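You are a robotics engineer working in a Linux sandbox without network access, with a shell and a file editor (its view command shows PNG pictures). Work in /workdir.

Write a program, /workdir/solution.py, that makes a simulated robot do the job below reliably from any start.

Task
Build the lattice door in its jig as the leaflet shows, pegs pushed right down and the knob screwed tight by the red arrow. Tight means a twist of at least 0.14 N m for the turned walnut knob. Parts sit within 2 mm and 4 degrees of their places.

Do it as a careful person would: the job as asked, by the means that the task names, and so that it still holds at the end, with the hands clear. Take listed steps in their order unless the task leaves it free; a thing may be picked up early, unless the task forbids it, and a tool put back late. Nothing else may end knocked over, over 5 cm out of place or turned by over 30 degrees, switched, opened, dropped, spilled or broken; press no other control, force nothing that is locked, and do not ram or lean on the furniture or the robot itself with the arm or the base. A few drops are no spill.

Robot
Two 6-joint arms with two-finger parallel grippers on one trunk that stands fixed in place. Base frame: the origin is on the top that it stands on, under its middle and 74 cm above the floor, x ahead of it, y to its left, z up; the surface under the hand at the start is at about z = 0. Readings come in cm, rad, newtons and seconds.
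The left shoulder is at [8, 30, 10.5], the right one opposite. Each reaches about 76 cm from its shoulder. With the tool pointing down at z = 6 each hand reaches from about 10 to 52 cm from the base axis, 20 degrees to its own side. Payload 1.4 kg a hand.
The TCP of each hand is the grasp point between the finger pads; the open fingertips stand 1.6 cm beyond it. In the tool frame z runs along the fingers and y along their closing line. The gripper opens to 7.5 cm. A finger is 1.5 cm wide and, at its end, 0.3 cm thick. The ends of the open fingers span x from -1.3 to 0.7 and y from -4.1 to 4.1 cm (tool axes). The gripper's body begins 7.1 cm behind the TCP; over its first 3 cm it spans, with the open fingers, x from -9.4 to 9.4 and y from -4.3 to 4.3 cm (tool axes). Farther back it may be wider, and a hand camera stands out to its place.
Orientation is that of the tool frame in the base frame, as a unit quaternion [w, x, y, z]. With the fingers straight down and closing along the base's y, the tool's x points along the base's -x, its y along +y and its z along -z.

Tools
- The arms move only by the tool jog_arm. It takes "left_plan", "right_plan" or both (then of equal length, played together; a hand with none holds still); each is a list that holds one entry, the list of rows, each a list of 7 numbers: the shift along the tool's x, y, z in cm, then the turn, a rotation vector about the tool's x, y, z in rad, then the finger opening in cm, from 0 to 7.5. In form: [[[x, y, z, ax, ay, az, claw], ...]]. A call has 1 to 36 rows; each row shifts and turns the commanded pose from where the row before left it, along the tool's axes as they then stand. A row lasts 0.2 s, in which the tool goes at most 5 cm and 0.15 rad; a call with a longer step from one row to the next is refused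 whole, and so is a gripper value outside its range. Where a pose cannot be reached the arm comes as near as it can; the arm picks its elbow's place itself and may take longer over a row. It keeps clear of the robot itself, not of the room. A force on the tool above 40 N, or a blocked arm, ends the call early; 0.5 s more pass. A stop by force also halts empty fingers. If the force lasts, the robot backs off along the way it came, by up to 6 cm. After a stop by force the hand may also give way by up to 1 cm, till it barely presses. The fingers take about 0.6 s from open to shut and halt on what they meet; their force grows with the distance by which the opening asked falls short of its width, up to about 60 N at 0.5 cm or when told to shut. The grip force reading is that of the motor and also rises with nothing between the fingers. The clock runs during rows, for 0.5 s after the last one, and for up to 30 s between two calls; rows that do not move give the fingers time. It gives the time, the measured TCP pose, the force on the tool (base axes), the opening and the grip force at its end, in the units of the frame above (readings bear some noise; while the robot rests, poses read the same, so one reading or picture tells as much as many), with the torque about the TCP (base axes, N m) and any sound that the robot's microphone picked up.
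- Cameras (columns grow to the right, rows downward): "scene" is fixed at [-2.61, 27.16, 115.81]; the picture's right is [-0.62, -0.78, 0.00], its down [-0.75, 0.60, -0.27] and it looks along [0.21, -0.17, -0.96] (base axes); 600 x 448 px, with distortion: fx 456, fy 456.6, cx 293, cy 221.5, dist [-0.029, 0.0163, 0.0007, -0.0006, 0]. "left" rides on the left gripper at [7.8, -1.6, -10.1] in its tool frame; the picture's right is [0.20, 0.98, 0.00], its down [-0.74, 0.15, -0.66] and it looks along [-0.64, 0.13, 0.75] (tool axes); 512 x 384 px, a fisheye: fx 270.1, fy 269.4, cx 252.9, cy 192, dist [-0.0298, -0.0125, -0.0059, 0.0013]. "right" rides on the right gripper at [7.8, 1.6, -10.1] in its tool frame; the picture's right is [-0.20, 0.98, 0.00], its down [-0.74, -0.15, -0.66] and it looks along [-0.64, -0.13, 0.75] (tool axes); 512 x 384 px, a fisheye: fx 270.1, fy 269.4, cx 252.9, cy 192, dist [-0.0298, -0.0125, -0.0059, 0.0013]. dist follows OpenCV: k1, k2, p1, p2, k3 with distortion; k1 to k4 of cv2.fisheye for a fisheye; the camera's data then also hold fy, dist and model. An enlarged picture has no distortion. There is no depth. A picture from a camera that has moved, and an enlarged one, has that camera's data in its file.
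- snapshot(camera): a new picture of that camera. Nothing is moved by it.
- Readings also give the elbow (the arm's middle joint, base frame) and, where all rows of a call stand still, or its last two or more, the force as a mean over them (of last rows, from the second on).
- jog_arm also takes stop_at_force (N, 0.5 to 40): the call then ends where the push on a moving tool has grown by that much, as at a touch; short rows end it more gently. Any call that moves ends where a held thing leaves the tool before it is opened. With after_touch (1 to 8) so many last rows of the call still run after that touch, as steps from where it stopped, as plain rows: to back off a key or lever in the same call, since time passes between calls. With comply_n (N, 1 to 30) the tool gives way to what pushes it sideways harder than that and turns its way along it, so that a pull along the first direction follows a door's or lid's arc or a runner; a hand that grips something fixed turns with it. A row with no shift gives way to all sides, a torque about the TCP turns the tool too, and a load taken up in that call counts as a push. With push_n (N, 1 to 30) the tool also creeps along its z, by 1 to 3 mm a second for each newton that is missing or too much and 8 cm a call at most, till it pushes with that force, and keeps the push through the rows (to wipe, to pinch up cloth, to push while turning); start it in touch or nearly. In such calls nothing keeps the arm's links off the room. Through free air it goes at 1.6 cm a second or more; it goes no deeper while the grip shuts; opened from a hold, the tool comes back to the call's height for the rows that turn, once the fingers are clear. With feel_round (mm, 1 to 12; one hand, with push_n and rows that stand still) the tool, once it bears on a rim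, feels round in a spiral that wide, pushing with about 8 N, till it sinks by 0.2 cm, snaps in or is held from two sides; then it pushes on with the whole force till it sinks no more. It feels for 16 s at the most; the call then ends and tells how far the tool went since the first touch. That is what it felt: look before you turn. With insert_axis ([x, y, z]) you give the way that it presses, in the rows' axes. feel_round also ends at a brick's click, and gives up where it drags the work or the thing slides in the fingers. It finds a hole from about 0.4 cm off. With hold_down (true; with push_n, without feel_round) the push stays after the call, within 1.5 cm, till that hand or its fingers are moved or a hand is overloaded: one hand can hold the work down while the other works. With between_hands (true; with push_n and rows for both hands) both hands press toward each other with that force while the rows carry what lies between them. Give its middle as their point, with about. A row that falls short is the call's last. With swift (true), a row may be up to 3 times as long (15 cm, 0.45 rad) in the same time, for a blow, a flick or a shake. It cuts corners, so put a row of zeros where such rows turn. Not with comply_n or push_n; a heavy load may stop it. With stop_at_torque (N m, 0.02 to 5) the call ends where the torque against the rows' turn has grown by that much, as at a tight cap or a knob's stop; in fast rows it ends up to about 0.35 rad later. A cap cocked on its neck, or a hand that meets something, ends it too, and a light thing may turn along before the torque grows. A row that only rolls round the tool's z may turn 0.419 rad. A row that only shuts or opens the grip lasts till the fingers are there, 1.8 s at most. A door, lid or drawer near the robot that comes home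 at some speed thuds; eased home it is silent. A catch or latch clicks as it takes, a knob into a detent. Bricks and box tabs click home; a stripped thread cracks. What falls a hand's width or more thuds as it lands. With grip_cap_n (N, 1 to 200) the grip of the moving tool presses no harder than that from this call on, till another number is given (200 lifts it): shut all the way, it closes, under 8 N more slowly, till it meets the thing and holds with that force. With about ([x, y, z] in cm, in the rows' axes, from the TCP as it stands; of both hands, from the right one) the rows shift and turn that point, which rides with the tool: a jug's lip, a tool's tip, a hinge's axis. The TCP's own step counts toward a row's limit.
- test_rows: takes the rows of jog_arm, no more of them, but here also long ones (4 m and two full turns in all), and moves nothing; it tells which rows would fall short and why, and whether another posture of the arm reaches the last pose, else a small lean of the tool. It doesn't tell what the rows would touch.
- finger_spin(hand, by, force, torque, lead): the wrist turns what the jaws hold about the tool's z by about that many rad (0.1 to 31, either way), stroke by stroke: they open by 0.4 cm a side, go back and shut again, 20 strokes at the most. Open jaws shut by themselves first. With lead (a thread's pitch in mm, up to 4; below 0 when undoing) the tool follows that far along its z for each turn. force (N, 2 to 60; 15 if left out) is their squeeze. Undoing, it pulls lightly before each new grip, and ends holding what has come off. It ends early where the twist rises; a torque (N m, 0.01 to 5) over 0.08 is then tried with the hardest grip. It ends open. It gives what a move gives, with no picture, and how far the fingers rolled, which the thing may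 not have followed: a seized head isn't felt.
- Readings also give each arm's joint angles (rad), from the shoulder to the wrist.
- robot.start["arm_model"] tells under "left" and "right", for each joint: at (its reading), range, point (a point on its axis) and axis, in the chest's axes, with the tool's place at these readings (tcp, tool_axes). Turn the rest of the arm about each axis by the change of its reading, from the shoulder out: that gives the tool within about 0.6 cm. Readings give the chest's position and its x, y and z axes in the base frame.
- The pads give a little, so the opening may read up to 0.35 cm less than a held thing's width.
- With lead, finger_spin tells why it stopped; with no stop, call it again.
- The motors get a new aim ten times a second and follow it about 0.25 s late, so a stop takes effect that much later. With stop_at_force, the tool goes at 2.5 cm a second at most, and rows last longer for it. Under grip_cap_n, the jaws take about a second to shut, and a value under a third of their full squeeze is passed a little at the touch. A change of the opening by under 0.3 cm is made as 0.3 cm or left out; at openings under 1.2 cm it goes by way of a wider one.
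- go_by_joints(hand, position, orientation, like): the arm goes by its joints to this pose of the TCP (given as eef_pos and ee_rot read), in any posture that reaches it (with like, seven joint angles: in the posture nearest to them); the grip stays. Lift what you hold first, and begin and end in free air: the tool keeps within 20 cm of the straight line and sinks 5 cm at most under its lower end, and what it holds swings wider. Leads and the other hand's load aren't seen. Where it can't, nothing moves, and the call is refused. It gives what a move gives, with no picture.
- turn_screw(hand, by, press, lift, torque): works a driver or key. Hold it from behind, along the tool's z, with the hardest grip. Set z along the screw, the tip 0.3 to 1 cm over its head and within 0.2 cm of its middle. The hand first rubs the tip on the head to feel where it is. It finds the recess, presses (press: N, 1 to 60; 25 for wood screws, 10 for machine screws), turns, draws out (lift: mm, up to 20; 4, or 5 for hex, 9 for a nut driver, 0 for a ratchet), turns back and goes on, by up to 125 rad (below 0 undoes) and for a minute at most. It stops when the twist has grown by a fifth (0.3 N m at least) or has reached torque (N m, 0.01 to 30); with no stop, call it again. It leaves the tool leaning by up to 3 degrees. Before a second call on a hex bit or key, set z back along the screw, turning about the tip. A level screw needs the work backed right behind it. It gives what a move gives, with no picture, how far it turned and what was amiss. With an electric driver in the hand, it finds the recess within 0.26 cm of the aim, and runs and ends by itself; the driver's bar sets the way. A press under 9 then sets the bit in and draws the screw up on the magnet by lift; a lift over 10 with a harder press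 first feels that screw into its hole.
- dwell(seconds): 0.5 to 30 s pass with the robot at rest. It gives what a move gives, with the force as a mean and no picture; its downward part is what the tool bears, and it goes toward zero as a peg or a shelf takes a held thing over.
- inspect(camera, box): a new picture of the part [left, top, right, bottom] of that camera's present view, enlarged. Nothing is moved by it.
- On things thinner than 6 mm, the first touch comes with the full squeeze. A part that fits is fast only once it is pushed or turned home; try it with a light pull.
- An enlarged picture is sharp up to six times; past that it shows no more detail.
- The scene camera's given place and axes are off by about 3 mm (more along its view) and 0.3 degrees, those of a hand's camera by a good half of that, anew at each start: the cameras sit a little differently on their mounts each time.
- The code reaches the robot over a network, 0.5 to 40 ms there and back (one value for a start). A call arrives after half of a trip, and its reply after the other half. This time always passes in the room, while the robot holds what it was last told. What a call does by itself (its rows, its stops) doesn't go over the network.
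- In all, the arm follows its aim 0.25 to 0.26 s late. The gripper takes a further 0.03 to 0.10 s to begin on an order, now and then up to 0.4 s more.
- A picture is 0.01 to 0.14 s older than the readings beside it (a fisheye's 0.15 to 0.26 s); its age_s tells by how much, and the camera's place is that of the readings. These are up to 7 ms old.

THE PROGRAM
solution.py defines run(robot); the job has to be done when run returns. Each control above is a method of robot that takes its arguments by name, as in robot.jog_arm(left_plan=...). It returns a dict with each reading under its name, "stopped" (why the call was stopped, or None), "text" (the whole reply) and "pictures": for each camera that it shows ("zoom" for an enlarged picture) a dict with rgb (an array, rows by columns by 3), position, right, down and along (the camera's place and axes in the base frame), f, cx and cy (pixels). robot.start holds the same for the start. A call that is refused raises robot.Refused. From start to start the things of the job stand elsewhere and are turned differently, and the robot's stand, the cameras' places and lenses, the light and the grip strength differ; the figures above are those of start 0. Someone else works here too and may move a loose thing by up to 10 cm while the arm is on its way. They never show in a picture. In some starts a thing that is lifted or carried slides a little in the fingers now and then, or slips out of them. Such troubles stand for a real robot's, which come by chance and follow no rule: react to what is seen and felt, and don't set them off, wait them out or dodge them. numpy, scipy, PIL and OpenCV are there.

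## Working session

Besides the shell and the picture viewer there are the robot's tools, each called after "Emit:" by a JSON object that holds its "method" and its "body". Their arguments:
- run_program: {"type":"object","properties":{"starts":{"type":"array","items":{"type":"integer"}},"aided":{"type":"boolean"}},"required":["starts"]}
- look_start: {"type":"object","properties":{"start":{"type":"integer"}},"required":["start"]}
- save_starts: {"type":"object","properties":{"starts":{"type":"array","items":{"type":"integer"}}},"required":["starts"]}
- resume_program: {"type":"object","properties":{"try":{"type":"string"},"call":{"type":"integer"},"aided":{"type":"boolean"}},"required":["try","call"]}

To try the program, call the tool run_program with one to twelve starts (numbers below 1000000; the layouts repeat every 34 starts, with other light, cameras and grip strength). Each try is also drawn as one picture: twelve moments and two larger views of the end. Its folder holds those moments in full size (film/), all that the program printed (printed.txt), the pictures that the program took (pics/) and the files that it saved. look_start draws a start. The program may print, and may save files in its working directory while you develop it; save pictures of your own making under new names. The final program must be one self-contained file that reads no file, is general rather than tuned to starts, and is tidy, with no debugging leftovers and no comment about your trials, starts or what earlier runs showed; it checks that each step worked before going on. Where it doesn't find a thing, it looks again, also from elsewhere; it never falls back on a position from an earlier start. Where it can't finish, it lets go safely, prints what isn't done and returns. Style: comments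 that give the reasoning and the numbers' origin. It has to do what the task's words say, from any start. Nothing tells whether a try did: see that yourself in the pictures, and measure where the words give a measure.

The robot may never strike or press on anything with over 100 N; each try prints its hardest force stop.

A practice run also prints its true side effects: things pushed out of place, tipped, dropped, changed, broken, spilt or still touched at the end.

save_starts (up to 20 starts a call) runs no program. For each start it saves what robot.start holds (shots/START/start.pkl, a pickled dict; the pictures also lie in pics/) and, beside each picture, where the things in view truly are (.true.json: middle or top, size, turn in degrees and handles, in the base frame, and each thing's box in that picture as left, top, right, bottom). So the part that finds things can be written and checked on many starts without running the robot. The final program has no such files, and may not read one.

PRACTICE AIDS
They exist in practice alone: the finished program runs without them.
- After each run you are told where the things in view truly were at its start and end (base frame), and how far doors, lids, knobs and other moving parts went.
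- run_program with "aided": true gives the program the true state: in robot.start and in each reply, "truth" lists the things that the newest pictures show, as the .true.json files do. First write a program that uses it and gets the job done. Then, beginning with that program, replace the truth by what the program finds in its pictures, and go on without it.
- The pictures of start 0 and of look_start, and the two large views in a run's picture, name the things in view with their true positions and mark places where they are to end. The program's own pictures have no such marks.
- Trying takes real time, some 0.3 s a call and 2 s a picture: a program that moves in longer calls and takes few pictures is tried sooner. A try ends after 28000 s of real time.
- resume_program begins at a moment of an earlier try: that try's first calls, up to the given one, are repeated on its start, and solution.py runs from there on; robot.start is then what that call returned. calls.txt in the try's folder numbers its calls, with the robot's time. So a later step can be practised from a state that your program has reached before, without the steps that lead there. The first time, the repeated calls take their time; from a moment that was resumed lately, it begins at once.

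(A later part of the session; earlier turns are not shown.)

```bash
cd /workdir && cat parts/30_arm.py
```

```text
# ---------------------------------------------------------------------------------------------- the arms

# Joint ranges and link lengths are those of robot.start["arm_model"], for an arm that stands straight up.
LOW = np.array([-2.58, -1.536, 0.035, -1.536, -1.536, -2.059])
HIGH = np.array([2.58, 2.059, 3.054, 1.536, 1.536, 2.059])
UPPER_ARM, FOREARM, FOREARM_BEND, WRIST = 26.4, math.hypot(6, 24.5), math.atan2(6, 24.5), 7.4
HAND = np.array([4.4, 0, 16.63])
STIFFNESS = np.array([80, 80, 80, 10, 10, 10])  # N m for each rad that a joint is kept from its aim, as the readings show
FOLDED = np.array([0, -0.5, 2.05, 1.4, 0, 0])  # the hand drawn in, 16 cm above the bench


def forward(base, q):
    """The tool's pose at these joint angles, and the place and the axis of each joint."""
    out, side = np.array([math.cos(q[0]), math.sin(q[0]), 0]), np.array([-math.sin(q[0]), math.cos(q[0]), 0])
    pitches = np.array([q[1], q[1] + q[2] - FOREARM_BEND, q[1] + q[2] + q[3]])
    links = np.outer(np.sin(pitches), out) + np.outer(np.cos(pitches), Z)
    places = np.cumsum([base, 2 * out, UPPER_ARM * links[0], FOREARM * links[1], WRIST * links[2], 0 * Z], axis=0)
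    front = math.cos(pitches[2]) * out - math.sin(pitches[2]) * Z
    axes = np.column_stack([front, side, links[2]]) @ rot(q[4] * X) @ rot(q[5] * Z)
    return pose(places[5] + axes @ HAND, axes), places, np.array([Z, side, side, side, front, axes[:, 2]])


def inverse(base, tool):
    """The joint angles for a pose of the tool, whatever their ranges; None beyond the links' reach."""
    x, y, z = (tool[:3, 3] - tool[:3, :3] @ HAND - base).tolist()
    (ax, bx, cx), (ay, by, cy), (_, _, cz) = tool[:3, :3].tolist()
    turn = math.atan2(y, x)
    c, s = math.cos(turn), math.sin(turn)
    pitch = math.atan2(c * cx + s * cy, cz) % (2 * math.pi)
    r, z = math.hypot(x, y) - 2 - WRIST * math.sin(pitch), z - WRIST * math.cos(pitch)
    cosine = (r * r + z * z - UPPER_ARM ** 2 - FOREARM ** 2) / (2 * UPPER_ARM * FOREARM)
    if abs(cosine) > 1:
        return None
    bend = math.acos(cosine)
    shoulder = math.atan2(r, z) - math.atan2(FOREARM * math.sin(bend), UPPER_ARM + FOREARM * cosine)
    elbow = bend + FOREARM_BEND
    return np.array([turn, shoulder, elbow, pitch - shoulder - elbow, math.asin(min(1, max(-1, s * cx - c * cy))),
                     math.atan2(c * ay - s * ax, c * by - s * bx)])


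def folded(q):
    return np.array([q[0], *FOLDED[1:5], q[5]])


def lifted(q, by):
    return q - by * np.eye(6)[1]


def slack(q):
    """How far joint angles are from the ends of their ranges, or the elbow from stretched (0.1 for each cm)."""
    if q is None:
        return -1.0
    return min((q - LOW).min(), (HIGH - q).min(), 5.16 * (math.cos(0.08) - math.cos((q[2] - FOREARM_BEND) / 2)))


# Sections of a finger from its tip up: z, back x, front x, and its inner and outer y from the pad's plane.
FINGER = np.array([(1.6, -0.39, 0.7, 0, 0.29), (-1.0, -3.16, 0.66, 0.064, 0.77),
                   (-3.5, -5.8, 0.75, 0.15, 1.8), (-5.3, -9.6, 0.8, 0.3, 2.7), (-7.0, -9.6, 0.8, 0.3, 2.7)])


def finger_shape(side, pieces, spacing):
    return Shape([Block([(x, side * y, z) for z, *xs, inner, outer in FINGER[k:k + 2] for x in xs
                         for y in (inner, outer)], BLACK) for k in range(pieces)], spacing=spacing)


def finger_spheres():
    spheres = []
    for z in (1.45, 1.05, 0.55, -0.05, -0.8, -1.7, -2.8, -4.2, -6.0):
        back, front, inner, outer = (np.interp(-z, -FINGER[:, 0], FINGER[:, k]) for k in range(1, 5))
        r = (outer - inner) / 2
        count = math.ceil((front - back) / max(0.45, 1.8 * r))
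        spheres += [(x, inner + r, z, r) for x in np.linspace(back + r, front - r, count)]
    return np.array(spheres)


FINGER_SPHERES = finger_spheres()
FINGER_TIPS = {side: finger_shape(side, 1, 0.2) for side in (1, -1)}
FINGERS = {side: finger_shape(side, 4, 50) for side in (1, -1)}
# The plate that carries the fingers, the motor behind it, and the camera on its stick, all with some room.
PALM_SPHERES = np.array([(x, y, -7.5, 1.7) for x in np.linspace(-8.5, -0.4, 5) for y in np.linspace(-3.2, 3.2, 4)]
                        + [(-4.4, 0, z, 3.7) for z in (-10.5, -13.5, -16.5)] + [(-8.5, 0, -9.8, 2)]
                        + [(x, 0, -11.5, 1.7) for x in (0, 2, 4, 6)] + [(8.5, y, -10.8, 2.1) for y in (-1.7, 1.7)])
PALM = Shape([box((-9.8, 0.9), (-4.5, 4.5), (-8.7, -6.2), BLACK), box((-7.6, -1.2), (-3.2, 3.2), (-22, -8.7), BLACK)],
             spacing=50)


def link_spheres(places, axes):
    """Spheres along the upper arm, the forearm, which starts 6 cm above the elbow, and the wrist with its motor."""
    _, shoulder, elbow, wrist, hand, _ = places
    knee = elbow + 6 * unit(rot((FOREARM_BEND - math.pi / 2) * axes[1]) @ (wrist - elbow))
    centres = [np.linspace(shoulder, elbow, 6)[3:], np.linspace(knee, wrist, 7), hand, hand - 5.5 * axes[4]]
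    return np.column_stack([np.vstack(centres), [5.5, 5.5, 6] + [5] * 7 + [4.5, 4.2]])


# What makes the true pose differ from the readings, with standard deviations: offsets of the six joints,
# their sag under the hand's weight, their backlash, a shift of the base, a twist of the tool on its wrist,
# and a last twist for what all these miss, which holds only nearby. The sag is always downward.
ERRORS = np.array([0.04, 0.012, 0.015, 0.035, 0.03, 0.04] + [0.005] * 6 + [0.0008] * 6 + [2, 2, 0.7]
                  + [0.1] * 3 + [0.003] * 3 + [0.09] * 3 + [0.004] * 3)
LAG = np.array([0.5, 0.5, 0.8, 0.02, 0.02, 0.02])  # the most by which friction keeps the tool from its aim
SAG = np.array([0] * 7 + [-0.004, -0.004, -0.005, -0.003] + [0] * 22)


class Trouble(Exception):
    """A step did not work out; the job looks again and tries anew."""


def reading_pose(reply, name):
    return pose(reply[name + "_eef_pos"], Rotation.from_quat(np.roll(reply[name + "_ee_rot"], -1)).as_matrix())


def camera_pose(picture):
    axes = np.column_stack([picture["right"], picture["down"], picture["along"]])
    return pose(picture["position"], Rotation.from_matrix(axes).as_matrix())


def carried(where, spheres):
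    return np.column_stack([apply(where, spheres[:, :3]), spheres[:, 3]])


def raised(tool, by):
    """The tool drawn back along its pads, as steeply as can be."""
    return shifted(tool, by * unit(Z - tool[2, 1] * tool[:3, 1]))


def hand_spheres(opening):
    finger = FINGER_SPHERES + [0, opening / 2, 0, 0]
    return np.vstack([finger, finger * [1, -1, 1, 1], PALM_SPHERES])


class Arm:
    """One arm: what it was told, what it reads, and a Kalman filter's belief of where it truly is.
    While it holds a part, load is the part's kind and hold its pose in the tool's frame."""

    def __init__(self, robot, name):
        self.robot, self.name, self.side = robot, name, 1 if name == "left" else -1
        self.base = np.array([6, 30 * self.side, 10.5])
        self.errors, self.covariance = SAG.copy(), np.diag(ERRORS ** 2)
        self.read = self.aim = reading_pose(robot.start, name)
        self.q, self.flank, self.lag = inverse(self.base, self.read), np.zeros(6), np.zeros(6)
        self.opening = self.width = min(robot.start[name + "_width"], 7.5)
        self.lens = robot.start["pictures"][name]
        self.mount = self.given_mount = inv(self.read) @ camera_pose(self.lens)
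        self.palette, self.reply = Palette(), robot.start
        self.load = self.hold = None
        self.astray = False  # whether its aim may differ from the robot's
        self.verdicts, self.refusals = {}, []  # what test_rows said of postures near the robot's body

    # ---- where the arm truly is

    def model(self, q):
        """The tool's true pose at these readings, and how its twist depends on the errors."""
        tool, places, axes = forward(self.base, q)
        levers = np.cross(axes, apply(tool, (-4, 0, -9)) - places)[:, 2] / [30, 30, 30, 10, 10, 10]
        bends = np.hstack([np.eye(6), np.diag(levers), np.diag(self.flank)])
        joints, base, fixed, local = np.split(self.errors, [18, 21, 27])
        tool, places, axes = forward(self.base + base, q + bends @ joints)
        tool = tool @ twist(fixed + local)
        back = np.kron(np.eye(2), tool[:3, :3].T)
        moves = back @ np.hstack([np.cross(axes, tool[:3, 3] - places), axes]).T
        return tool, np.hstack([moves @ bends, back[:, :3], np.eye(6), np.eye(6)])

    @property
    def tool(self):
        return self.model(self.q)[0]

    @property
    def foot(self):
        return self.base + self.errors[18:21]

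    def reach(self, goal, spare=0.06):
        """Roughly the readings for a true pose, if the joints have that much to spare there; else None."""
        q = inverse(self.foot, goal)
        return None if q is None or slack(q - self.errors[:6]) < spare else q - self.errors[:6]

    def aim_for(self, goal):
        """The reading at which the tool is truly at the goal, or as near as a joint at its limit allows."""
        q = self.reach(goal, -0.05)
        for _ in range(2):
            if slack(q) > -0.05:
                q = inverse(self.base, forward(self.base, q)[0] @ inv(self.model(q)[0]) @ goal)
        if slack(q) <= -0.05:
            raise Trouble(f"the {self.name} hand cannot reach its goal")
        return forward(self.base, np.clip(q, LOW + 0.005, HIGH - 0.005))[0]

    def note(self, read):
        """Take in a new reading; the local error fades with the way that the tool has gone."""
        distance, angle = gap(read, self.read)
        keep = np.ones(len(ERRORS))
        keep[-6:] = math.exp(-(distance + 20 * angle) / 12)
        self.errors = self.errors * keep
        self.covariance = self.covariance * np.outer(keep, keep) + np.diag(ERRORS ** 2 * (1 - keep ** 2))
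        q = inverse(self.base, read)
        if q is not None:
            self.flank = np.clip(self.flank + (q - self.q) / 0.003, -1, 1)
            self.q = q
        self.read = read

    def correct(self, motion, noise):
        """Correct the belief by the motion that takes known things to where they seem to be. noise is the
        covariance of that motion in the tool's frame. Returns what is left of the motion."""
        tool, slope = self.model(self.q)
        gain = self.covariance @ slope.T @ np.linalg.inv(slope @ self.covariance @ slope.T + noise)
        self.errors = self.errors + gain @ untwist(inv(tool) @ inv(motion) @ tool)
        self.covariance = self.covariance - gain @ slope @ self.covariance
        self.covariance = (self.covariance + self.covariance.T) / 2
        return self.tool @ inv(tool) @ motion

    def locate(self, views, bodies, others=(), unsure=0):
        """Correct the belief from views, all taken here, of bodies whose places are known, or known but for
        the covariance unsure (in the tool's frame). The fit's motion is what is left for the bodies."""
        tool, slope = self.model(self.q)
        prior = slope @ self.covariance @ slope.T + unsure
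        fit = match(views, bodies, tool, 2 * prior + np.diag([0.05] * 3 + [0.002] * 3) ** 2, others)
        if not fit.sound:
            return None
        fit.motion = self.correct(fit.motion, unsure + fit.covariance + np.diag([0.003] * 3 + [0.0002] * 3) ** 2)
        for view in views:
            view.camera, view.blockers[:3] = self.tool @ self.mount, self.bodies()
        return fit

    def spheres(self, q, opening=None, loaded=True):
        """Spheres that fill the arm and its load at these readings."""
        tool, places, axes = forward(self.foot, q + self.errors[:6])
        spheres = [carried(tool, hand_spheres(self.width if opening is None else opening)), link_spheres(places, axes)]
        if loaded and self.load:
            spheres.append(carried(tool @ self.hold, self.load.spheres))
        return np.vstack(spheres)

    def trunk(self, q):
        """Spheres along the base and the upper arm, as they block the arm's own view."""
        places = forward(self.foot, q + self.errors[:6])[1]
        centres = np.vstack([self.foot - np.outer((8.5, 5.5, 2.5), Z), np.linspace(places[1], places[2], 8)])
        return np.column_stack([centres, [4.2] * 3 + [5, 5] + [4.4] * 5 + [6]])

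    def bodies(self):
        """The hand as it blocks a view."""
        tool = self.tool
        return [(FINGERS[side], tool @ pose(side * self.width / 2 * Y), 0.12) for side in (1, -1)] + [(PALM, tool, 0.5)]

    # ---- moving

    def took(self, reply):
        """Take in a call's reply. Where the call ended early or fell short, the aim is about where the tool is."""
        self.reply, self.width = reply, reply[self.name + "_width"]
        self.note(reading_pose(reply, self.name))
        if reply["stopped"]: log("  STOP", self.name, reply["stopped"][:200])  #DBG
        if "out of reach" in reply["text"]: log("  SHORT", self.name, self.q, reply["text"].split("out of reach")[1].splitlines()[0][34:160])  #DBG
        if reply["stopped"] or "out of reach" in reply["text"]:
            self.aim, self.astray = self.read, True
        if "robot's body" in reply["text"]:
            self.refusals.append(self.q)
        return reply

    def check(self, reply):
        if self.took(reply)["stopped"]:
            raise Trouble(f"the {self.name} arm was stopped: {reply['stopped']}")
        if self.load and self.width < 0.15:
            raise Trouble(f"the {self.load.name} has slipped out")

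    def play(self, aims=(), opening=None, rest=1, **options):
        """Send one row for each aim, and then rows that stand still."""
        self.opening = float(np.clip(self.opening if opening is None else opening, 0, 7.5))
        aims = list(aims)
        aims += [aims[-1] if aims else self.aim] * rest
        for first in range(0, len(aims), 36):
            some = aims[first:first + 36]
            rows = [untwist(inv(a) @ b).tolist() + [self.opening] for a, b in zip([self.aim] + some, some)]
            reply = self.robot.jog_arm(**{self.name + "_plan": [rows]}, **options)
            self.aim = some[-1]
            self.check(reply)

    def move(self, goal, step=1.0):
        """Take the tool to a true pose along a straight line, a step (cm) in each row."""
        self.play(line(self.aim, self.aim_for(goal), step))

    def rise(self, by):
        """Draw the tool out; at the end of its reach, nearer to the base as well, or else by the shoulder."""
        goal, inward = raised(self.tool, by), unit((self.foot - self.tool[:3, 3]) * [1, 1, 0])
        ways = (shifted(goal, k * inward) for k in sorted(np.arange(-6, 6.1, 0.5), key=abs))
        way = next((way for way in ways if self.reach(way, 0.02) is not None), None)
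        self.move(self.model(lifted(self.q, by / 30))[0] if way is None else way)

    def glide(self, goals, pushes=None, **options):
        """Go through true poses, a row for each, with the aim ahead of the tool by the lag of the joints. Each
        may have a push (a point of the tool, a force), for which the joints are wound up like springs."""
        aims = [pose(aim[:3, 3] + self.lag[:3], rot(self.lag[3:]) @ aim[:3, :3]) for aim in map(self.aim_for, goals)]
        for k, (point, force) in enumerate(pushes or ()):
            q = inverse(self.base, aims[k])
            if q is not None:
                _, places, axes = forward(self.base, q)
                torques = np.cross(axes, apply(aims[k], point) - places) @ force / 100
                aims[k] = forward(self.base, q + torques / STIFFNESS)[0]
        self.play(line(self.aim, aims[0], 0.6) + aims[1:], **options)

    def steer(self, goal, gain=0.6):
        """Go to a true pose nearby, and learn a share of the lag. The joints stick and slip by a millimetre, so
        to make up for all of each miss would only scatter the tool more."""
        self.glide([goal])
        lag = np.append(self.aim[:3, 3] - self.read[:3, 3], rotvec(self.aim[:3, :3] @ self.read[:3, :3].T))
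        self.lag += gain * (np.clip(lag, -LAG, LAG) - self.lag)

    def settle(self, goal, within, tries):
        for _ in range(tries):
            if np.abs(untwist(inv(self.tool) @ goal) * [1, 1, 1, 8, 8, 8]).max() > within:
                self.steer(goal)

    def objection(self, postures, opening):
        """What the robot, which keeps its own distance from itself, has against going through these postures."""
        ways = [np.linspace(a, b, 1 + 36 // (len(postures) - 1))[1:] for a, b in zip(postures, postures[1:])]
        aims = [forward(self.base, q)[0] for q in np.vstack(ways)]
        rows = [untwist(inv(a) @ b).tolist() + [opening] for a, b in zip([self.aim] + aims, aims)]
        try:
            text = self.robot.test_rows(**{self.name + "_plan": [rows]})["text"]
        except self.robot.Refused as refusal:
            return str(refusal)
        return text if "short" in text else ""

    def allowed(self, q):
        """Whether the robot lets the hand come so near to its body, and 1 cm nearer. It never minds beyond 22 cm
        from the axis of the arm's base or of the pole between the arms."""
        tool, key = forward(self.base, q)[0], tuple(np.round(q / 0.02))
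        ways = np.vstack([(axis - apply(tool, [(0, 0, 0), (-4.4, 0, -10)])) * [1, 1, 0] for axis in (self.base, -2 * X)])
        way = min(ways, key=np.linalg.norm)
        if any(np.abs(q - refused).max() < 0.1 for refused in self.refusals):
            return False
        if key not in self.verdicts and np.linalg.norm(way) < 22:
            nearer = inverse(self.base, shifted(tool, unit(way)))
            postures = [self.q, folded(q), lifted(q, 0.15), q] + [nearer] * bool(slack(nearer) > 0)
            self.verdicts[key] = "body" not in self.objection(postures, 5.0)
        return self.verdicts.get(key, True)

    def swing(self, postures, opening=None):
        """Go through these joint angles at up to 4 cm or 0.135 rad in a row, easing in and out."""
        fine = np.vstack([np.linspace(a, b, 12)[:-1] for a, b in zip(postures, postures[1:])] + [postures[-1]])
        tools = [forward(self.base, q)[0] for q in fine]
        steps = [np.max(np.divide(gap(a, b), (4, 0.135))) for a, b in zip(tools, tools[1:])]
        way = np.cumsum([0] + steps) + 1e-9 * np.arange(len(fine))
        speeds = np.minimum(1, 0.35 * np.arange(1, math.ceil(way[-1]) + 3))
        marks = np.cumsum(speeds * speeds[::-1])
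        marks *= way[-1] / marks[-1]
        self.lag = np.zeros(6)
        self.play((forward(self.base, [np.interp(mark, way, q) for q in fine.T])[0] for mark in marks), opening)
        # Rows are relative, so each one that ends early shifts the robot's aim from ours for good. A move by
        # joints to the same pose, being absolute, puts that right. Friction alone leaves up to 0.6 cm and 0.015 rad.
        if self.astray or max(np.divide(gap(tools[-1], self.read), (0.7, 0.018))) > 1:
            log("  SYNC", self.name, self.astray, deg(untwist(inv(tools[-1]) @ self.read)))  #DBG
            reply = self.robot.go_by_joints(
                hand=self.name, position=tools[-1][:3, 3].tolist(), like=np.insert(postures[-1], 2, 0).tolist(),
                orientation=np.roll(Rotation.from_matrix(tools[-1][:3, :3]).as_quat(), 1).tolist())
            self.aim, self.astray = tools[-1], False
            self.check(reply)

    # ---- seeing

    def look(self, points=None):
        """An enlarged picture that takes in these points, as far as the lens allows, or else a wide one."""
        flat = np.array([[-0.95, -1.55], [0.95, 0.35]])
        if points is not None:
            local = apply(inv(self.tool @ self.mount), points)
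            flat = np.clip(local[:, :2] / np.maximum(local[:, 2:], 1), [-1.1, -1.7], [1.1, 0.6])
        middle = np.maximum((flat.min(axis=0) + flat.max(axis=0)) / 2, -0.82)
        half = max(np.abs(flat - middle).max(), 0.14)
        # The enlargement is a square about the box, so a flat box gives its middle and its width.
        ends = middle + [[-half, 0], [half, 0]]
        radius = np.linalg.norm(ends, axis=1, keepdims=True)
        bent = np.polyval([*self.lens["dist"][::-1], 1], np.arctan(radius) ** 2) * np.arctan(radius)
        pixels = ends / (radius + 1e-9) * bent * self.lens["f"] + [self.lens["cx"], self.lens["cy"]]
        height, width = self.lens["rgb"].shape[:2]
        (left, right), row = np.clip(pixels[:, 0], 0, width), float(np.clip(pixels[:, 1].mean(), 0, height - 2))
        picture = self.robot.inspect(camera=self.name, box=[float(left), row, float(right), row + 2])["pictures"]["zoom"]
        self.note(camera_pose(picture) @ inv(self.given_mount))
        return View(picture, self.tool @ self.mount, self.palette, self.bodies())

    def find_mount(self):
        """Learn how the camera sits on the hand from the outlines of the open fingertips."""
        view = self.look(apply(self.tool, [(0, side * 5.2, z) for side in (1, -1) for z in (-1, 2)]))
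        tool, view.blockers = self.tool, []
        tips = [(FINGER_TIPS[side], tool @ pose(side * self.width / 2 * Y)) for side in (1, -1)]
        fit = match([view], tips, tool, [0.2] * 3 + [0.003] * 3)
        dump("mount", view, fit)  #DBG
        if fit.score > 0.12:
            self.mount = inv(tool) @ inv(fit.motion) @ tool @ self.mount
        log(self.name, "mount %.2f" % fit.score, deg(untwist(self.mount @ inv(self.given_mount))))  #DBG
        return fit.score > 0.12
```

```bash
cd /workdir && cat parts/60_handling.py parts/70_plan.py
```

```text
# ------------------------------------------------------------------------------- taking and putting down

HOVER = 4.0  # height over a grip from which a hand takes its last look and comes down
SPARES = (2.0, 1.0, 0.55)  # by how much the fingers open wider than a part: amply, or else more narrowly
STEEP = -0.58  # the tool's z has to point down this much, or the palm meets the bench


def stance(arm, room, kind, where, grip, spare):
    """The tool's pose in which this arm has that grip on a part at this pose, with room to open; or None."""
    tools, options = where @ kind.twins @ grip.tool, []
    for tool in tools[tools[:, 2, 2] < STEEP]:
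        q = arm.reach(tool, 0.12)
        above = None if q is None else arm.reach(raised(tool, HOVER), 0.1)
        if above is not None:
            options.append((0.2 * abs(q[5]) - min(slack(q), 0.5), tool, q, above))
    for _, tool, q, above in sorted(options, key=lambda option: option[0]):
        openings = (min(grip.width + share * spare, 7.8) for share in (1.3, 0.6, 0))
        if all(room.clearance(arm.spheres(q, opening, False)) > -0.05 for opening in openings):
            if arm.allowed(q) and arm.allowed(above):
                return tool
    return None


def close_ups(bench, arm, kind, where):
    """A view of the part as far as it lies ahead of the fingers, and for a long part a nearer one too."""
    points = carried(inv(arm.tool) @ where, kind.spheres)[:, :3]
    views = []
    for far in (30, 5)[:1 + (kind.half[0] > 5)]:
        ahead = points[(points[:, 0] > min(-2.5, points[:, 0].max() - 3)) & (points[:, 0] < max(far, points[:, 0].min() + 4))]
        views.append(bench.view(arm, np.vstack([apply(arm.tool, ahead + 2 * way) for way in (X, Y, -X, -Y)])))
    return views


def ends_show(kind, fit):
    """A part that has been shifted along its length fits its long edges just as well, and maybe a notch too. So
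    the outline across the end that is best in view has to show, and the other if it is over 25 px long."""
    lengths, agreed = np.zeros((2, 2))
    for trace in fit.traces:
        rows = kind.shape.rows[trace.row]
        across = trace.length * trace.outline * (np.abs(unit(rows[:, 3:6])[:, 0]) < 0.8)
        ends = across * (np.outer((-1, 1), rows[:, 0]) > kind.half[0] - 0.25)
        lengths, agreed = lengths + ends.sum(axis=1), agreed + ends @ trace.agreed
    fit.ends = np.round(agreed / (lengths + 1e-9), 2), lengths.astype(int)  #DBG
    return np.all(agreed >= 0.12 * lengths * (lengths >= min(lengths.max(), 25)))


def slid(views, kind, where, others):
    """Few edges tell where a part lies along its length, so a fit may miss that; try it at one place after another."""
    starts = [where @ pose(along * X) for along in np.arange(-1.5, 1.6, 0.25)]
    fits = [match(views, [(kind.shape, start)], start, [0.1, 0.02, 0.02, 0.005, 0.002, 0.002], others) for start in starts]
    found = [(fit.score, fit.motion @ start) for fit, start in zip(fits, starts) if fit.sound and ends_show(kind, fit)]
    log("  slid", [(round(s, 2), round((inv(where) @ w)[0, 3], 2)) for s, w in found])  #DBG
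    return max(found, key=lambda entry: entry[0], default=(0, None))[1]


def sight(bench, arm, thing, doubt):
    """Fit a loose part anew; someone may have moved it. If it has not gone far, it still rests on the same ground,
    so it tells the hand's height too."""
    kind, others = thing.kind, bench.bodies(-0.25) + [(t.kind.shape, t.pose, -0.05) for t in bench.loose]
    views = close_ups(bench, arm, kind, thing.pose) + [bench.view(arm) for _ in range(int(kind.half[0] > 5))]
    before = arm.tool  #DBG
    fit = arm.locate(views, [(kind.shape, thing.pose)], others, looseness(arm, thing, doubt))
    dump("sight", views[0], fit)  #DBG
    if fit: log("  sight %.2f %d" % (fit.score, fit.support), deg(untwist(inv(thing.pose) @ fit.motion @ thing.pose)), "arm", (arm.tool - before)[:3, 3], "ends", kind.round or (ends_show(kind, fit), *fit.ends))  #DBG
    moved = fit and fit.motion @ thing.pose
    doubted = len(bench.failures(thing.place, 0.7)) > 2  # and found here each time
    if fit and kind.round:  # its turn about its own axis does not show
        moved[:3, :3] = swung(thing.pose[:3, 2], moved[:3, 2]) @ thing.pose[:3, :3]
    elif fit and not (ends_show(kind, fit) or doubted):
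        moved = slid(views, kind, moved, others)
    limits = [1 if kind.round else 1.5, 1, 1] + [math.pi if doubted else 0.4] * 3
    if moved is None or np.any(np.abs(untwist(inv(thing.pose) @ moved)) > limits):
        raise Trouble(f"the {kind.name} is not where it was")
    thing.pose = moved


def squared(kind, hold):
    """A hold as the shut pads leave it: the part midway between them, and square to them."""
    axes = hold[:3, :3]
    if kind.round:
        now, then = axes[:, 2], unit(axes[:, 2] * [1, 0, 1])
    else:
        now = axes[:, np.abs(axes[1]).argmax()]
        then = np.sign(now[1]) * Y
    square = pose(1.1 * Z, swung(now, then)) @ pose(-1.1 * Z) @ hold
    return shifted(square, -square[1, 3] * Y)


def measure_hold(bench, arm, views=None, doubt=1.0):
    """Fit the held part. It may have slid or tipped between the pads, but hardly in any other way."""
    kind, tool = arm.load, arm.tool
    views = views or close_ups(bench, arm, kind, tool @ arm.hold)
    fit = match(views, [(kind.shape, tool @ arm.hold)], tool @ pose(1.1 * Z),
                np.multiply([0.12, 0.04, 0.1, 0.012, 0.03, 0.012], doubt), bench.bodies(-0.03))
    for view in views: dump("hold", view, fit)  #DBG
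    hold = inv(tool) @ fit.motion @ tool @ arm.hold
    log("  hold %.2f %d" % (fit.score, fit.support), deg(untwist(pose(-1.1 * Z) @ hold @ inv(arm.hold) @ pose(1.1 * Z))), "sd", fit.covariance is not None and deg(np.sqrt(np.diag(fit.covariance))))  #DBG
    if not fit.sound:
        return False
    arm.hold = hold
    return True


def come_down(bench, arm, thing, grasp):
    """From the hover, come down by sight till the tool has the pose grasp in a part's frame."""
    sight(bench, arm, thing, 0.4)
    arm.steer(raised(thing.pose @ grasp, 1.7))
    sight(bench, arm, thing, 0.1)
    for height in (0.6, 0):
        arm.steer(raised(thing.pose @ grasp, height))
    if gap(arm.tool, thing.pose @ grasp)[0] > 0.5:
        log("  miss", (arm.tool - thing.pose @ grasp)[:3, 3], arm.lag)  #DBG
        raise Trouble(f"the fingers met something beside the {thing.kind.name}")


def close_on(bench, arm, thing, grip, grasp, press=0.0):
    """Come down on a part and shut. With press, the hand is aimed that much lower, so that fingertips that should
    skim the ground surely do."""
    come_down(bench, arm, thing, grasp)
    arm.settle(thing.pose @ grasp, 0.08, 3)
    log("  grasp miss", deg(untwist(inv(thing.pose @ grasp) @ arm.tool)), "sag", (arm.aim - arm.read)[:3, 3], press)  #DBG
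    if press:
        arm.glide([shifted(thing.pose @ grasp, -press * Z)])
    arm.play(opening=0, rest=2, grip_cap_n=200)
    width = (grip.after or grip).width
    log("  width", arm.width, width, arm.reply[arm.name + "_finger_force"])  #DBG
    # The pads give, so the opening reads a little under the part's width.
    if not max(0.15, width - 0.4) < arm.width < width + 0.1:
        arm.play(opening=grip.width + SPARES[1], rest=2)
        raise Trouble(f"the fingers did not get the {thing.kind.name} squarely")
    arm.load, arm.hold = thing.kind, squared(thing.kind, inv(arm.tool) @ thing.pose)


def take(bench, arm, thing, grip, spare):
    """Pick a loose part up, and learn how it sits in the fingers. If that fails, its place needs a look."""
    kind = thing.kind
    tool = stance(arm, bench.room(arm, thing, parked=True), kind, thing.pose, grip, spare)
    tips, underside = ((spheres @ [0, 0, 1, -1]).min() for spheres in (
        carried(tool, hand_spheres(grip.width + spare)), carried(thing.pose, kind.spheres)))
    bench.misses.append((thing.place, tool))
    bench.travel(arm, raised(tool, HOVER), grip.width + spare)
    bench.loose.remove(thing)
    bench.hints.append(thing.place)
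    close_on(bench, arm, thing, grip, inv(thing.pose) @ tool, 0.3 * (tips < underside + 0.15 and kind is not KNOB))
    arm.rise(HOVER + 0.5)
    if not (measure_hold(bench, arm, doubt=1 + 2 * bool(grip.after)) or measure_hold(bench, arm, doubt=3) or kind is PEG):
        raise Trouble(f"the {kind.name} is not to be seen in the fingers")
    bench.hints.pop()
    bench.misses = [miss for miss in bench.misses if np.linalg.norm(miss[0] - bench.misses[-1][0]) > 2]


def shove(bench, arm, thing, start, behind, end):
    """Push a part along with the shut fingertips, through these poses in its frame. They give up once they trail
    by 2.5 cm, which takes about 7 N. The part then needs a look."""
    bench.misses.append((thing.place, thing.pose @ start))
    bench.travel(arm, raised(thing.pose @ start, HOVER), 0)
    bench.loose.remove(thing)
    bench.hints.append(thing.place)
    come_down(bench, arm, thing, start)
    for goal in thing.pose @ np.array([behind] + line(behind, end, 1)):
        arm.glide([goal])
        log("  shove", (arm.tool - goal)[:3, 3], arm.reply[arm.name + "_wrist_force"])  #DBG
        if gap(arm.tool, goal)[0] > 2.5:
            break
    arm.move(arm.tool @ inv(end) @ blend(end, start, 0.1))
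    arm.rise(HOVER + 1)


def let_go(arm, spare):
    """Open the fingers and draw them out."""
    arm.load = arm.hold = None
    arm.play(opening=arm.width + spare + 0.1, rest=2)
    arm.rise(HOVER + 0.5)


def carry_over(bench, arm, grip, where, height=HOVER):
    """Carry the held part to above this pose, which it then has in place of any twin."""
    kind = arm.load
    tool = stance(arm, bench.room(arm, parked=True), kind, where, grip, SPARES[2])
    if tool is None:
        raise Trouble(f"there is no room to put the {kind.name} down")
    arm.hold = min(arm.hold @ kind.twins, key=lambda hold: gap(tool @ hold, where)[1])
    bench.travel(arm, shifted(where, height * Z) @ inv(arm.hold))


def set_down(bench, arm, grip, where):
    """Put the held part on the mat. The arm is soft, so aiming 0.2 cm too low just makes sure of the touch."""
    carry_over(bench, arm, grip, where)
    measure_hold(bench, arm, doubt=1.5)
    for height in (1.5, 0.4, -0.2):
        arm.steer(shifted(where, height * Z) @ inv(arm.hold))
    log("  set down", deg(untwist(inv(where) @ arm.tool @ arm.hold)))  #DBG
    if (arm.tool @ arm.hold - where)[2, 3] > 0.9:
        bench.misses.append((where[:3, 3], arm.tool))
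        bench.hints.append(where[:3, 3])
        raise Trouble(f"something lies under the {arm.load.name}")
    bench.loose.append(Thing(arm.load, shifted(where, (arm.tool @ arm.hold - where)[:3, 3] * [1, 1, 0])))
    let_go(arm, SPARES[0])


def hand_over(bench, giver, held, where, grip):
    """Let the other hand take the held part over in the air, with that grip."""
    kind, taker = giver.load, bench.other(giver)
    carry_over(bench, giver, held, where, 0)
    measure_hold(bench, giver, doubt=1.5)
    thing, room = Thing(kind, giver.tool @ giver.hold), bench.room(taker)
    room.spheres = giver.spheres(giver.q, loaded=False) + [0, 0, 0, 0.2]
    tool = stance(taker, room, kind, thing.pose, grip, SPARES[0])
    if tool is None:
        raise Trouble(f"the {kind.name} has slid too far to be handed over")
    taker.swing(bench.route(taker, inverse(taker.base, taker.aim_for(raised(tool, HOVER))), bench.room(taker)), grip.width + SPARES[0])
    close_on(bench, taker, thing, grip, inv(thing.pose) @ tool)
    let_go(giver, SPARES[0])
    bench.park(giver)
    if not measure_hold(bench, taker, doubt=2):
        raise Trouble(f"the {kind.name} is not to be seen in the fingers")


# ------------------------------------------------------------------------------------------------ planning

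# One carry: an arm takes the part with a grip, opening by a spare, and leaves it at a target (None: its slot).
# With a relay, which is a pose in the air and a grip, the other hand takes the part over on the way.
Carry = collections.namedtuple("Carry", "cost arm grip spare target relay", defaults=(None, None, None))
Shove = collections.namedtuple("Shove", "cost arm tools")


def slot_pose(bench, slot):
    """Where a part has to go so as to meet the earlier parts as they lie: a least-squares shift and turn."""
    rows, values = list(np.diag([0.05, 0.05, 0.5])), [0, 0, 0]
    for guide, x, y, axes in slot.guides:
        point = np.array([x, y, BOARD + 1.2])
        moved = apply(inv(bench.jig) @ bench.placed[guide].pose @ inv(guide.pose), point) - point
        lever = np.cross(Z, point - slot.pose[:3, 3])
        for k in map("xy".index, axes):
            rows.append([k == 0, k == 1, lever[k]])
            values.append(moved[k])
    x, y, turn = np.linalg.lstsq(np.array(rows, float), values, rcond=None)[0]
    return bench.jig @ pose(slot.pose[:3, 3] + (x, y, 0), rot(turn * Z) @ slot.pose[:3, :3])


def crowding(room, tool, opening, margin):
    """What it costs that a hand lacks this margin beside its fingers, and a little below them."""
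    return 10 * max(-room.clearance(carried(tool, hand_spheres(opening)) + [0, 0, 0.25, margin]) - 0.03, 0)


def wariness(bench, tool, failed):
    """After setbacks, chance has a say, and poses like those that have failed cost more, so that the same mistake
    is not made again and again."""
    likeness = (math.exp(-np.sum(np.divide(gap(tool, old), (2, 0.3)) ** 2)) for old in failed)
    return bench.rng.uniform(0, 0.6) * min(bench.setbacks, 4) + len(failed) + 1.5 * sum(likeness)


def ways_to_take(bench, thing, where):
    """All the grips that either arm can have on a loose part at this pose, the best first."""
    found, failed, place = [], bench.failures(where[:3, 3], 2), where[:3, 3]
    for grips in (thing.kind.grips, thing.kind.last_resorts):
        for arm in bench.arms if len(failed) > 1 or all(carry.cost > 3.5 for carry in found) else ():
            room = bench.room(arm, thing, parked=True)
            for grip in grips:
                tools = ((spare, stance(arm, room, thing.kind, where, grip, spare)) for spare in SPARES)
                spare, tool = next((pair for pair in tools if pair[1] is not None), (0, None))
                if spare:
                    cost = grip.cost + SPARES.index(spare) ** 2 + wariness(bench, tool, failed)
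                    cost += crowding(room, tool, grip.width + spare, 0.25)  # the hand comes down up to 0.2 cm off
                    sight_line = np.outer(np.arange(1, 6), unit(apply(raised(tool, 2), arm.mount[:3, 3]) - place))
                    cost += 2 * (room.clearance(np.column_stack([place + sight_line, np.zeros(5)])) < 0)
                    found.append(Carry(cost, arm, grip, spare))
    return sorted(found, key=lambda carry: carry.cost)


def passable(arm, room, tools):
    """Whether the shut hand can go through these poses."""
    postures = [arm.reach(tool, 0.1) for tool in tools]
    return all(q is not None and room.clearance(arm.spheres(q, 0, False)) > -0.05 for q in postures)


def pushes(bench, thing, rear, length):
    """The ways to push a part that far from its rear end, whose frame has x along the push. The fingertips come
    down behind it, if need be a little aside, and then close in till a wall stops them. They should push with a
    finger's broad outer face rather than with their narrow edges."""
    failed = bench.failures(thing.place, 2)
    for arm in bench.arms:
        rooms = [bench.room(arm, without, parked=True) for without in (None, thing)]
        for quarter, lean, cant in itertools.product(range(4), LEANS, (-0.4, -0.2, 0, 0.2, 0.4)):
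            behind = pose(-1.2 * X, rot(quarter * math.pi / 2 * Z) @ rot(cant * X)) @ fingers_at(lean, 0, 0)
            for aside in (0, 0.7, -0.7):
                # The push is a little longer than the part's way, as the fingers trail by a centimetre.
                start, end = (rear @ shifted(behind, (x, aside, 0)) for x in (0, length + 1.8))
                if (crowding(rooms[0], start, 0, 0.2) == 0 and passable(arm, rooms[0], [raised(start, HOVER), start])
                        and passable(arm, rooms[1], line(start, end, 1.5))):
                    cost = 2 * math.hypot(lean, cant) + 1.5 * (quarter % 2 == 0) + wariness(bench, start, failed)
                    tools = [start, rear @ behind, rear @ shifted(behind, (length + 1.8) * X)]
                    yield Shove(cost + len(failed), arm, inv(thing.pose) @ np.array(tools))
                    break


def ways_to_shove(bench, thing):
    """A part that lies against a wall leaves no room for a finger beside it. These are the shortest pushes, from
    either end, that bring it where it can be taken. The walls all run along the jig's axes."""
    yaw = heading((inv(bench.jig) @ axis_frame(thing.kind, thing.pose))[:3, 0])
    square = round(yaw / (math.pi / 2)) * math.pi / 2
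    for way in (0, math.pi):
        frame = pose(thing.place, bench.jig[:3, :3] @ rot((way + (square if abs(yaw - square) < 0.2 else yaw)) * Z))
        corners = apply(inv(frame) @ thing.pose, thing.kind.half * list(itertools.product((-1, 1), repeat=3)))
        xs, ys, zs = corners[corners[:, 0].argsort()[:4]].T
        rear = frame @ pose((xs.min(), ys.mean(), zs.min() + 0.25 * np.ptp(zs)))
        for length in range(4, 17, 2):
            takes = ways_to_take(bench, thing, shifted(thing.pose, (length - 1) * frame[:3, 0]))
            if takes and takes[0].cost < 3.2:
                for push in sorted(pushes(bench, thing, rear, length), key=lambda push: push.cost)[:8]:
                    if all(push.arm.allowed(push.arm.reach(tool, -1)) for tool in thing.pose @ push.tools):
                        yield push._replace(cost=3 + push.cost + 0.1 * length)
                break


def ways_to_fit(bench, slot, without):
    """All the grips with which either arm can put a part in its slot, the best first, once a loose part is gone.
    They come from above, and to be spun, the knob has to stand right on the tool's axis."""
    found, where = [], slot_pose(bench, slot)
    grips = [grip for grip in slot.kind.grips if grip.tool[2, 2] < (-0.999 if slot.kind is KNOB else -0.8)]
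    for arm in bench.arms:
        room = bench.room(arm, without, parked=True)
        across = 0.06 * max(0, 3 - arm.side * where[1, 3])  # on the other hand's side, that hand cannot look on
        for grip in grips:
            tool = stance(arm, room, slot.kind, where, grip, SPARES[1])
            if tool is not None:
                low = tool[2, 2] > -0.9  # fingers that lean far reach over the parts beside the slot
                found.append(Carry(grip.cost + across + low + crowding(room, tool, grip.width, 0.45), arm, grip))
    return sorted(found, key=lambda carry: carry.cost)


def free_places(bench, thing, rest, arms, margin):
    """Poses in this rest on the bare mat, with a margin free all round; those handiest for the arms first."""
    kind, room = thing.kind, bench.room(arms[0], thing, parked=True)
    room.halves[0] = 0  # the mat itself is no obstacle, but any place where a hand has failed is
    room.spheres = np.vstack([room.spheres] + [(*place, 1) for place, _ in bench.misses])
    spots = bench_map(bench, min(margin + 0.5, 3)).points * [1, 1, 0]
    away = np.max([np.abs(np.linalg.norm(spots - arm.foot * [1, 1, 0], axis=1) - 33) for arm in arms], axis=0)
    for spot in spots[np.argsort(away + 0.02 * np.linalg.norm(spots - thing.place, axis=1))[:np.sum(away < 20)]]:
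        for yaw in np.arange(1 if kind.round and abs(rest[2, 2]) > 0.9 else 16) * math.pi / 8:
            where = pose(spot, rot(yaw * Z)) @ rest
            spheres = carried(where, kind.spheres) + [0, 0, 0, margin]
            on_bench = np.all(np.abs(apply(inv(bench.jig), spheres[:, :3])[:, :2]) < np.array([27, BENCH_Y[1] - 6]))
            if on_bench and room.clearance(spheres) > 0:
                yield where


def suits(kind, rest, grip):
    """Whether the hand comes from above and clears the mat when it has this grip on a part in this rest."""
    tools = rest @ kind.twins @ (grip.after or grip).tool
    tool = tools[tools[:, 2, 2].argmin()]
    return tool[2, 2] < STEEP and (carried(tool, hand_spheres(grip.width)) @ [0, 0, 1, -1]).min() > -0.05


def by_way_of_mat(bench, thing, rest, firsts, seconds, effort):
    """The best carry with one of the first grips to a free place, from which one of the second grips can take
    the part on. With more effort, more grips and tighter places are tried."""
    kind, rooms = thing.kind, {arm: bench.room(arm, thing, parked=True) for arm in bench.arms}
    options, margin = [], 1.3 if effort > 1 else 5 if kind.round else 2.5  # round parts may roll or fall over
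    for arms in itertools.product(bench.arms, repeat=2):
        lists = [list(itertools.islice((c for c in carries if c.arm is arm and suits(kind, rest, c.grip)), 4 * effort))
                 for arm, carries in zip(arms, (firsts, seconds))]
        places = free_places(bench, thing, rest, arms, margin) if all(lists) else ()
        for where in itertools.islice(places, 150 * effort):
            ends = (next((c for c in carries if stance(c.arm, rooms[c.arm], kind, where, c.grip.after or c.grip, SPARES[0])
                          is not None), None) for carries in lists)
            ends = list(itertools.takewhile(bool, ends))
            if len(ends) == 2:
                options.append(ends[0]._replace(cost=1.5 + 0.3 * ends[0].cost + ends[1].cost, target=where))
                break
    return min(options, key=lambda carry: carry.cost, default=None)


def meeting(bench, thing, carry):
    """A relay in which the other hand gets a long part a quarter turn nearer to its top. The part is rolled
    by 45 degrees, so that each hand comes from its own side."""
    kind, giver, taker, held = thing.kind, carry.arm, bench.other(carry.arm), carry.grip.after or carry.grip
    rooms, options = [bench.room(arm, thing, parked=True) for arm in (giver, taker)], []
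    grips = [grip for grip in kind.grips if abs(grip.tool[0, 2]) < 0.01
             and kind.turns_left(pose(axes=DOWN) @ inv(grip.tool)) == kind.turns_left(thing.pose) - 1]
    for x, yaw, roll in itertools.product((30, 36), np.arange(12) * math.pi / 6, (-math.pi / 4, math.pi / 4)):
        where = pose((x, 0, 13), rot(yaw * Z) @ rot(roll * X)) @ kind.rest_of(thing.pose)
        first = stance(giver, rooms[0], kind, where, held, SPARES[0])
        if first is not None and giver.side * first[1, 2] < -0.4:
            rooms[1].spheres = giver.spheres(giver.reach(first), held.width, False) + [0, 0, 0, 0.6]
            for grip in grips:
                second = stance(taker, rooms[1], kind, where, grip, SPARES[0])
                if second is not None:
                    ease = min(slack(arm.reach(tool @ pose(-back * Z), -1)) for back in (0, HOVER + 1)
                               for arm, tool in ((giver, first), (taker, second)))
                    options += [(grip.cost - 3 * ease, where, grip)] * bool(ease > 0.1)
                    break
    return min(options, key=lambda option: option[0], default=())[1:]


def any_way(bench, kind):
    return [Carry(grip.cost, arm, grip) for grip in kind.grips for arm in bench.arms]


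def detour(bench, thing, takes, fits, effort):
    """A carry that leaves a part handier for its slot, and a quarter turn nearer to upright if it is not."""
    kind, turns, anyhow = thing.kind, thing.kind.turns_left(thing.pose), any_way(bench, thing.kind)
    onward, stubborn = fits if turns < 2 else anyhow, turns and len(bench.failures(thing.place, 2)) > 2
    for rest in (rest for rest in kind.rests if kind.turns_left(rest) == max(turns - 1, 0)):
        if kind.round or not turns:
            carry = None if stubborn else by_way_of_mat(bench, thing, rest, takes, onward, effort)
            if carry or not turns:
                return carry
            anyhow = [carry for carry in anyhow if suits(kind, rest, carry.grip)]
            break
        for carry in () if stubborn else takes[:12 * effort]:
            relay = meeting(bench, thing, carry)
            last = relay and by_way_of_mat(bench, thing, rest, [Carry(0, bench.other(carry.arm), relay[1])], onward, effort)
            if last:
                return carry._replace(cost=carry.cost + last.cost, target=last.target, relay=relay)
    # It cannot be turned from where it lies, so it is first brought to a better place.
    return by_way_of_mat(bench, thing, kind.rest_of(thing.pose), takes, anyhow, effort) if effort > 1 else None


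def plan(bench, takes, slot, effort):
    """The best next carry that brings a part on its way to a slot, and that part; or nothing. takes has the ways
    to take each of the parts that will do."""
    things = list(takes)
    fits = ways_to_fit(bench, slot, things[0] if len(things) == 1 else None)
    extra = {(carry.arm, id(carry.grip)): carry.cost - carry.grip.cost for carry in fits}
    options = [(carry._replace(cost=carry.cost + extra[carry.arm, id(carry.grip)]), thing)
               for thing in things for carry in takes[thing] if (carry.arm, id(carry.grip)) in extra]
    for thing in sorted(filter(takes.get, things), key=lambda thing: takes[thing][0].cost + 3 * slot.kind.turns_left(thing.pose)):
        if fits and all(carry.target is None and carry.cost > fits[0].cost + 1.5 for carry, _ in options):
            carry = detour(bench, thing, takes[thing], fits, effort)
            options += [(carry, thing)] if carry else []
    return min(options, key=lambda option: option[0].cost, default=())
```

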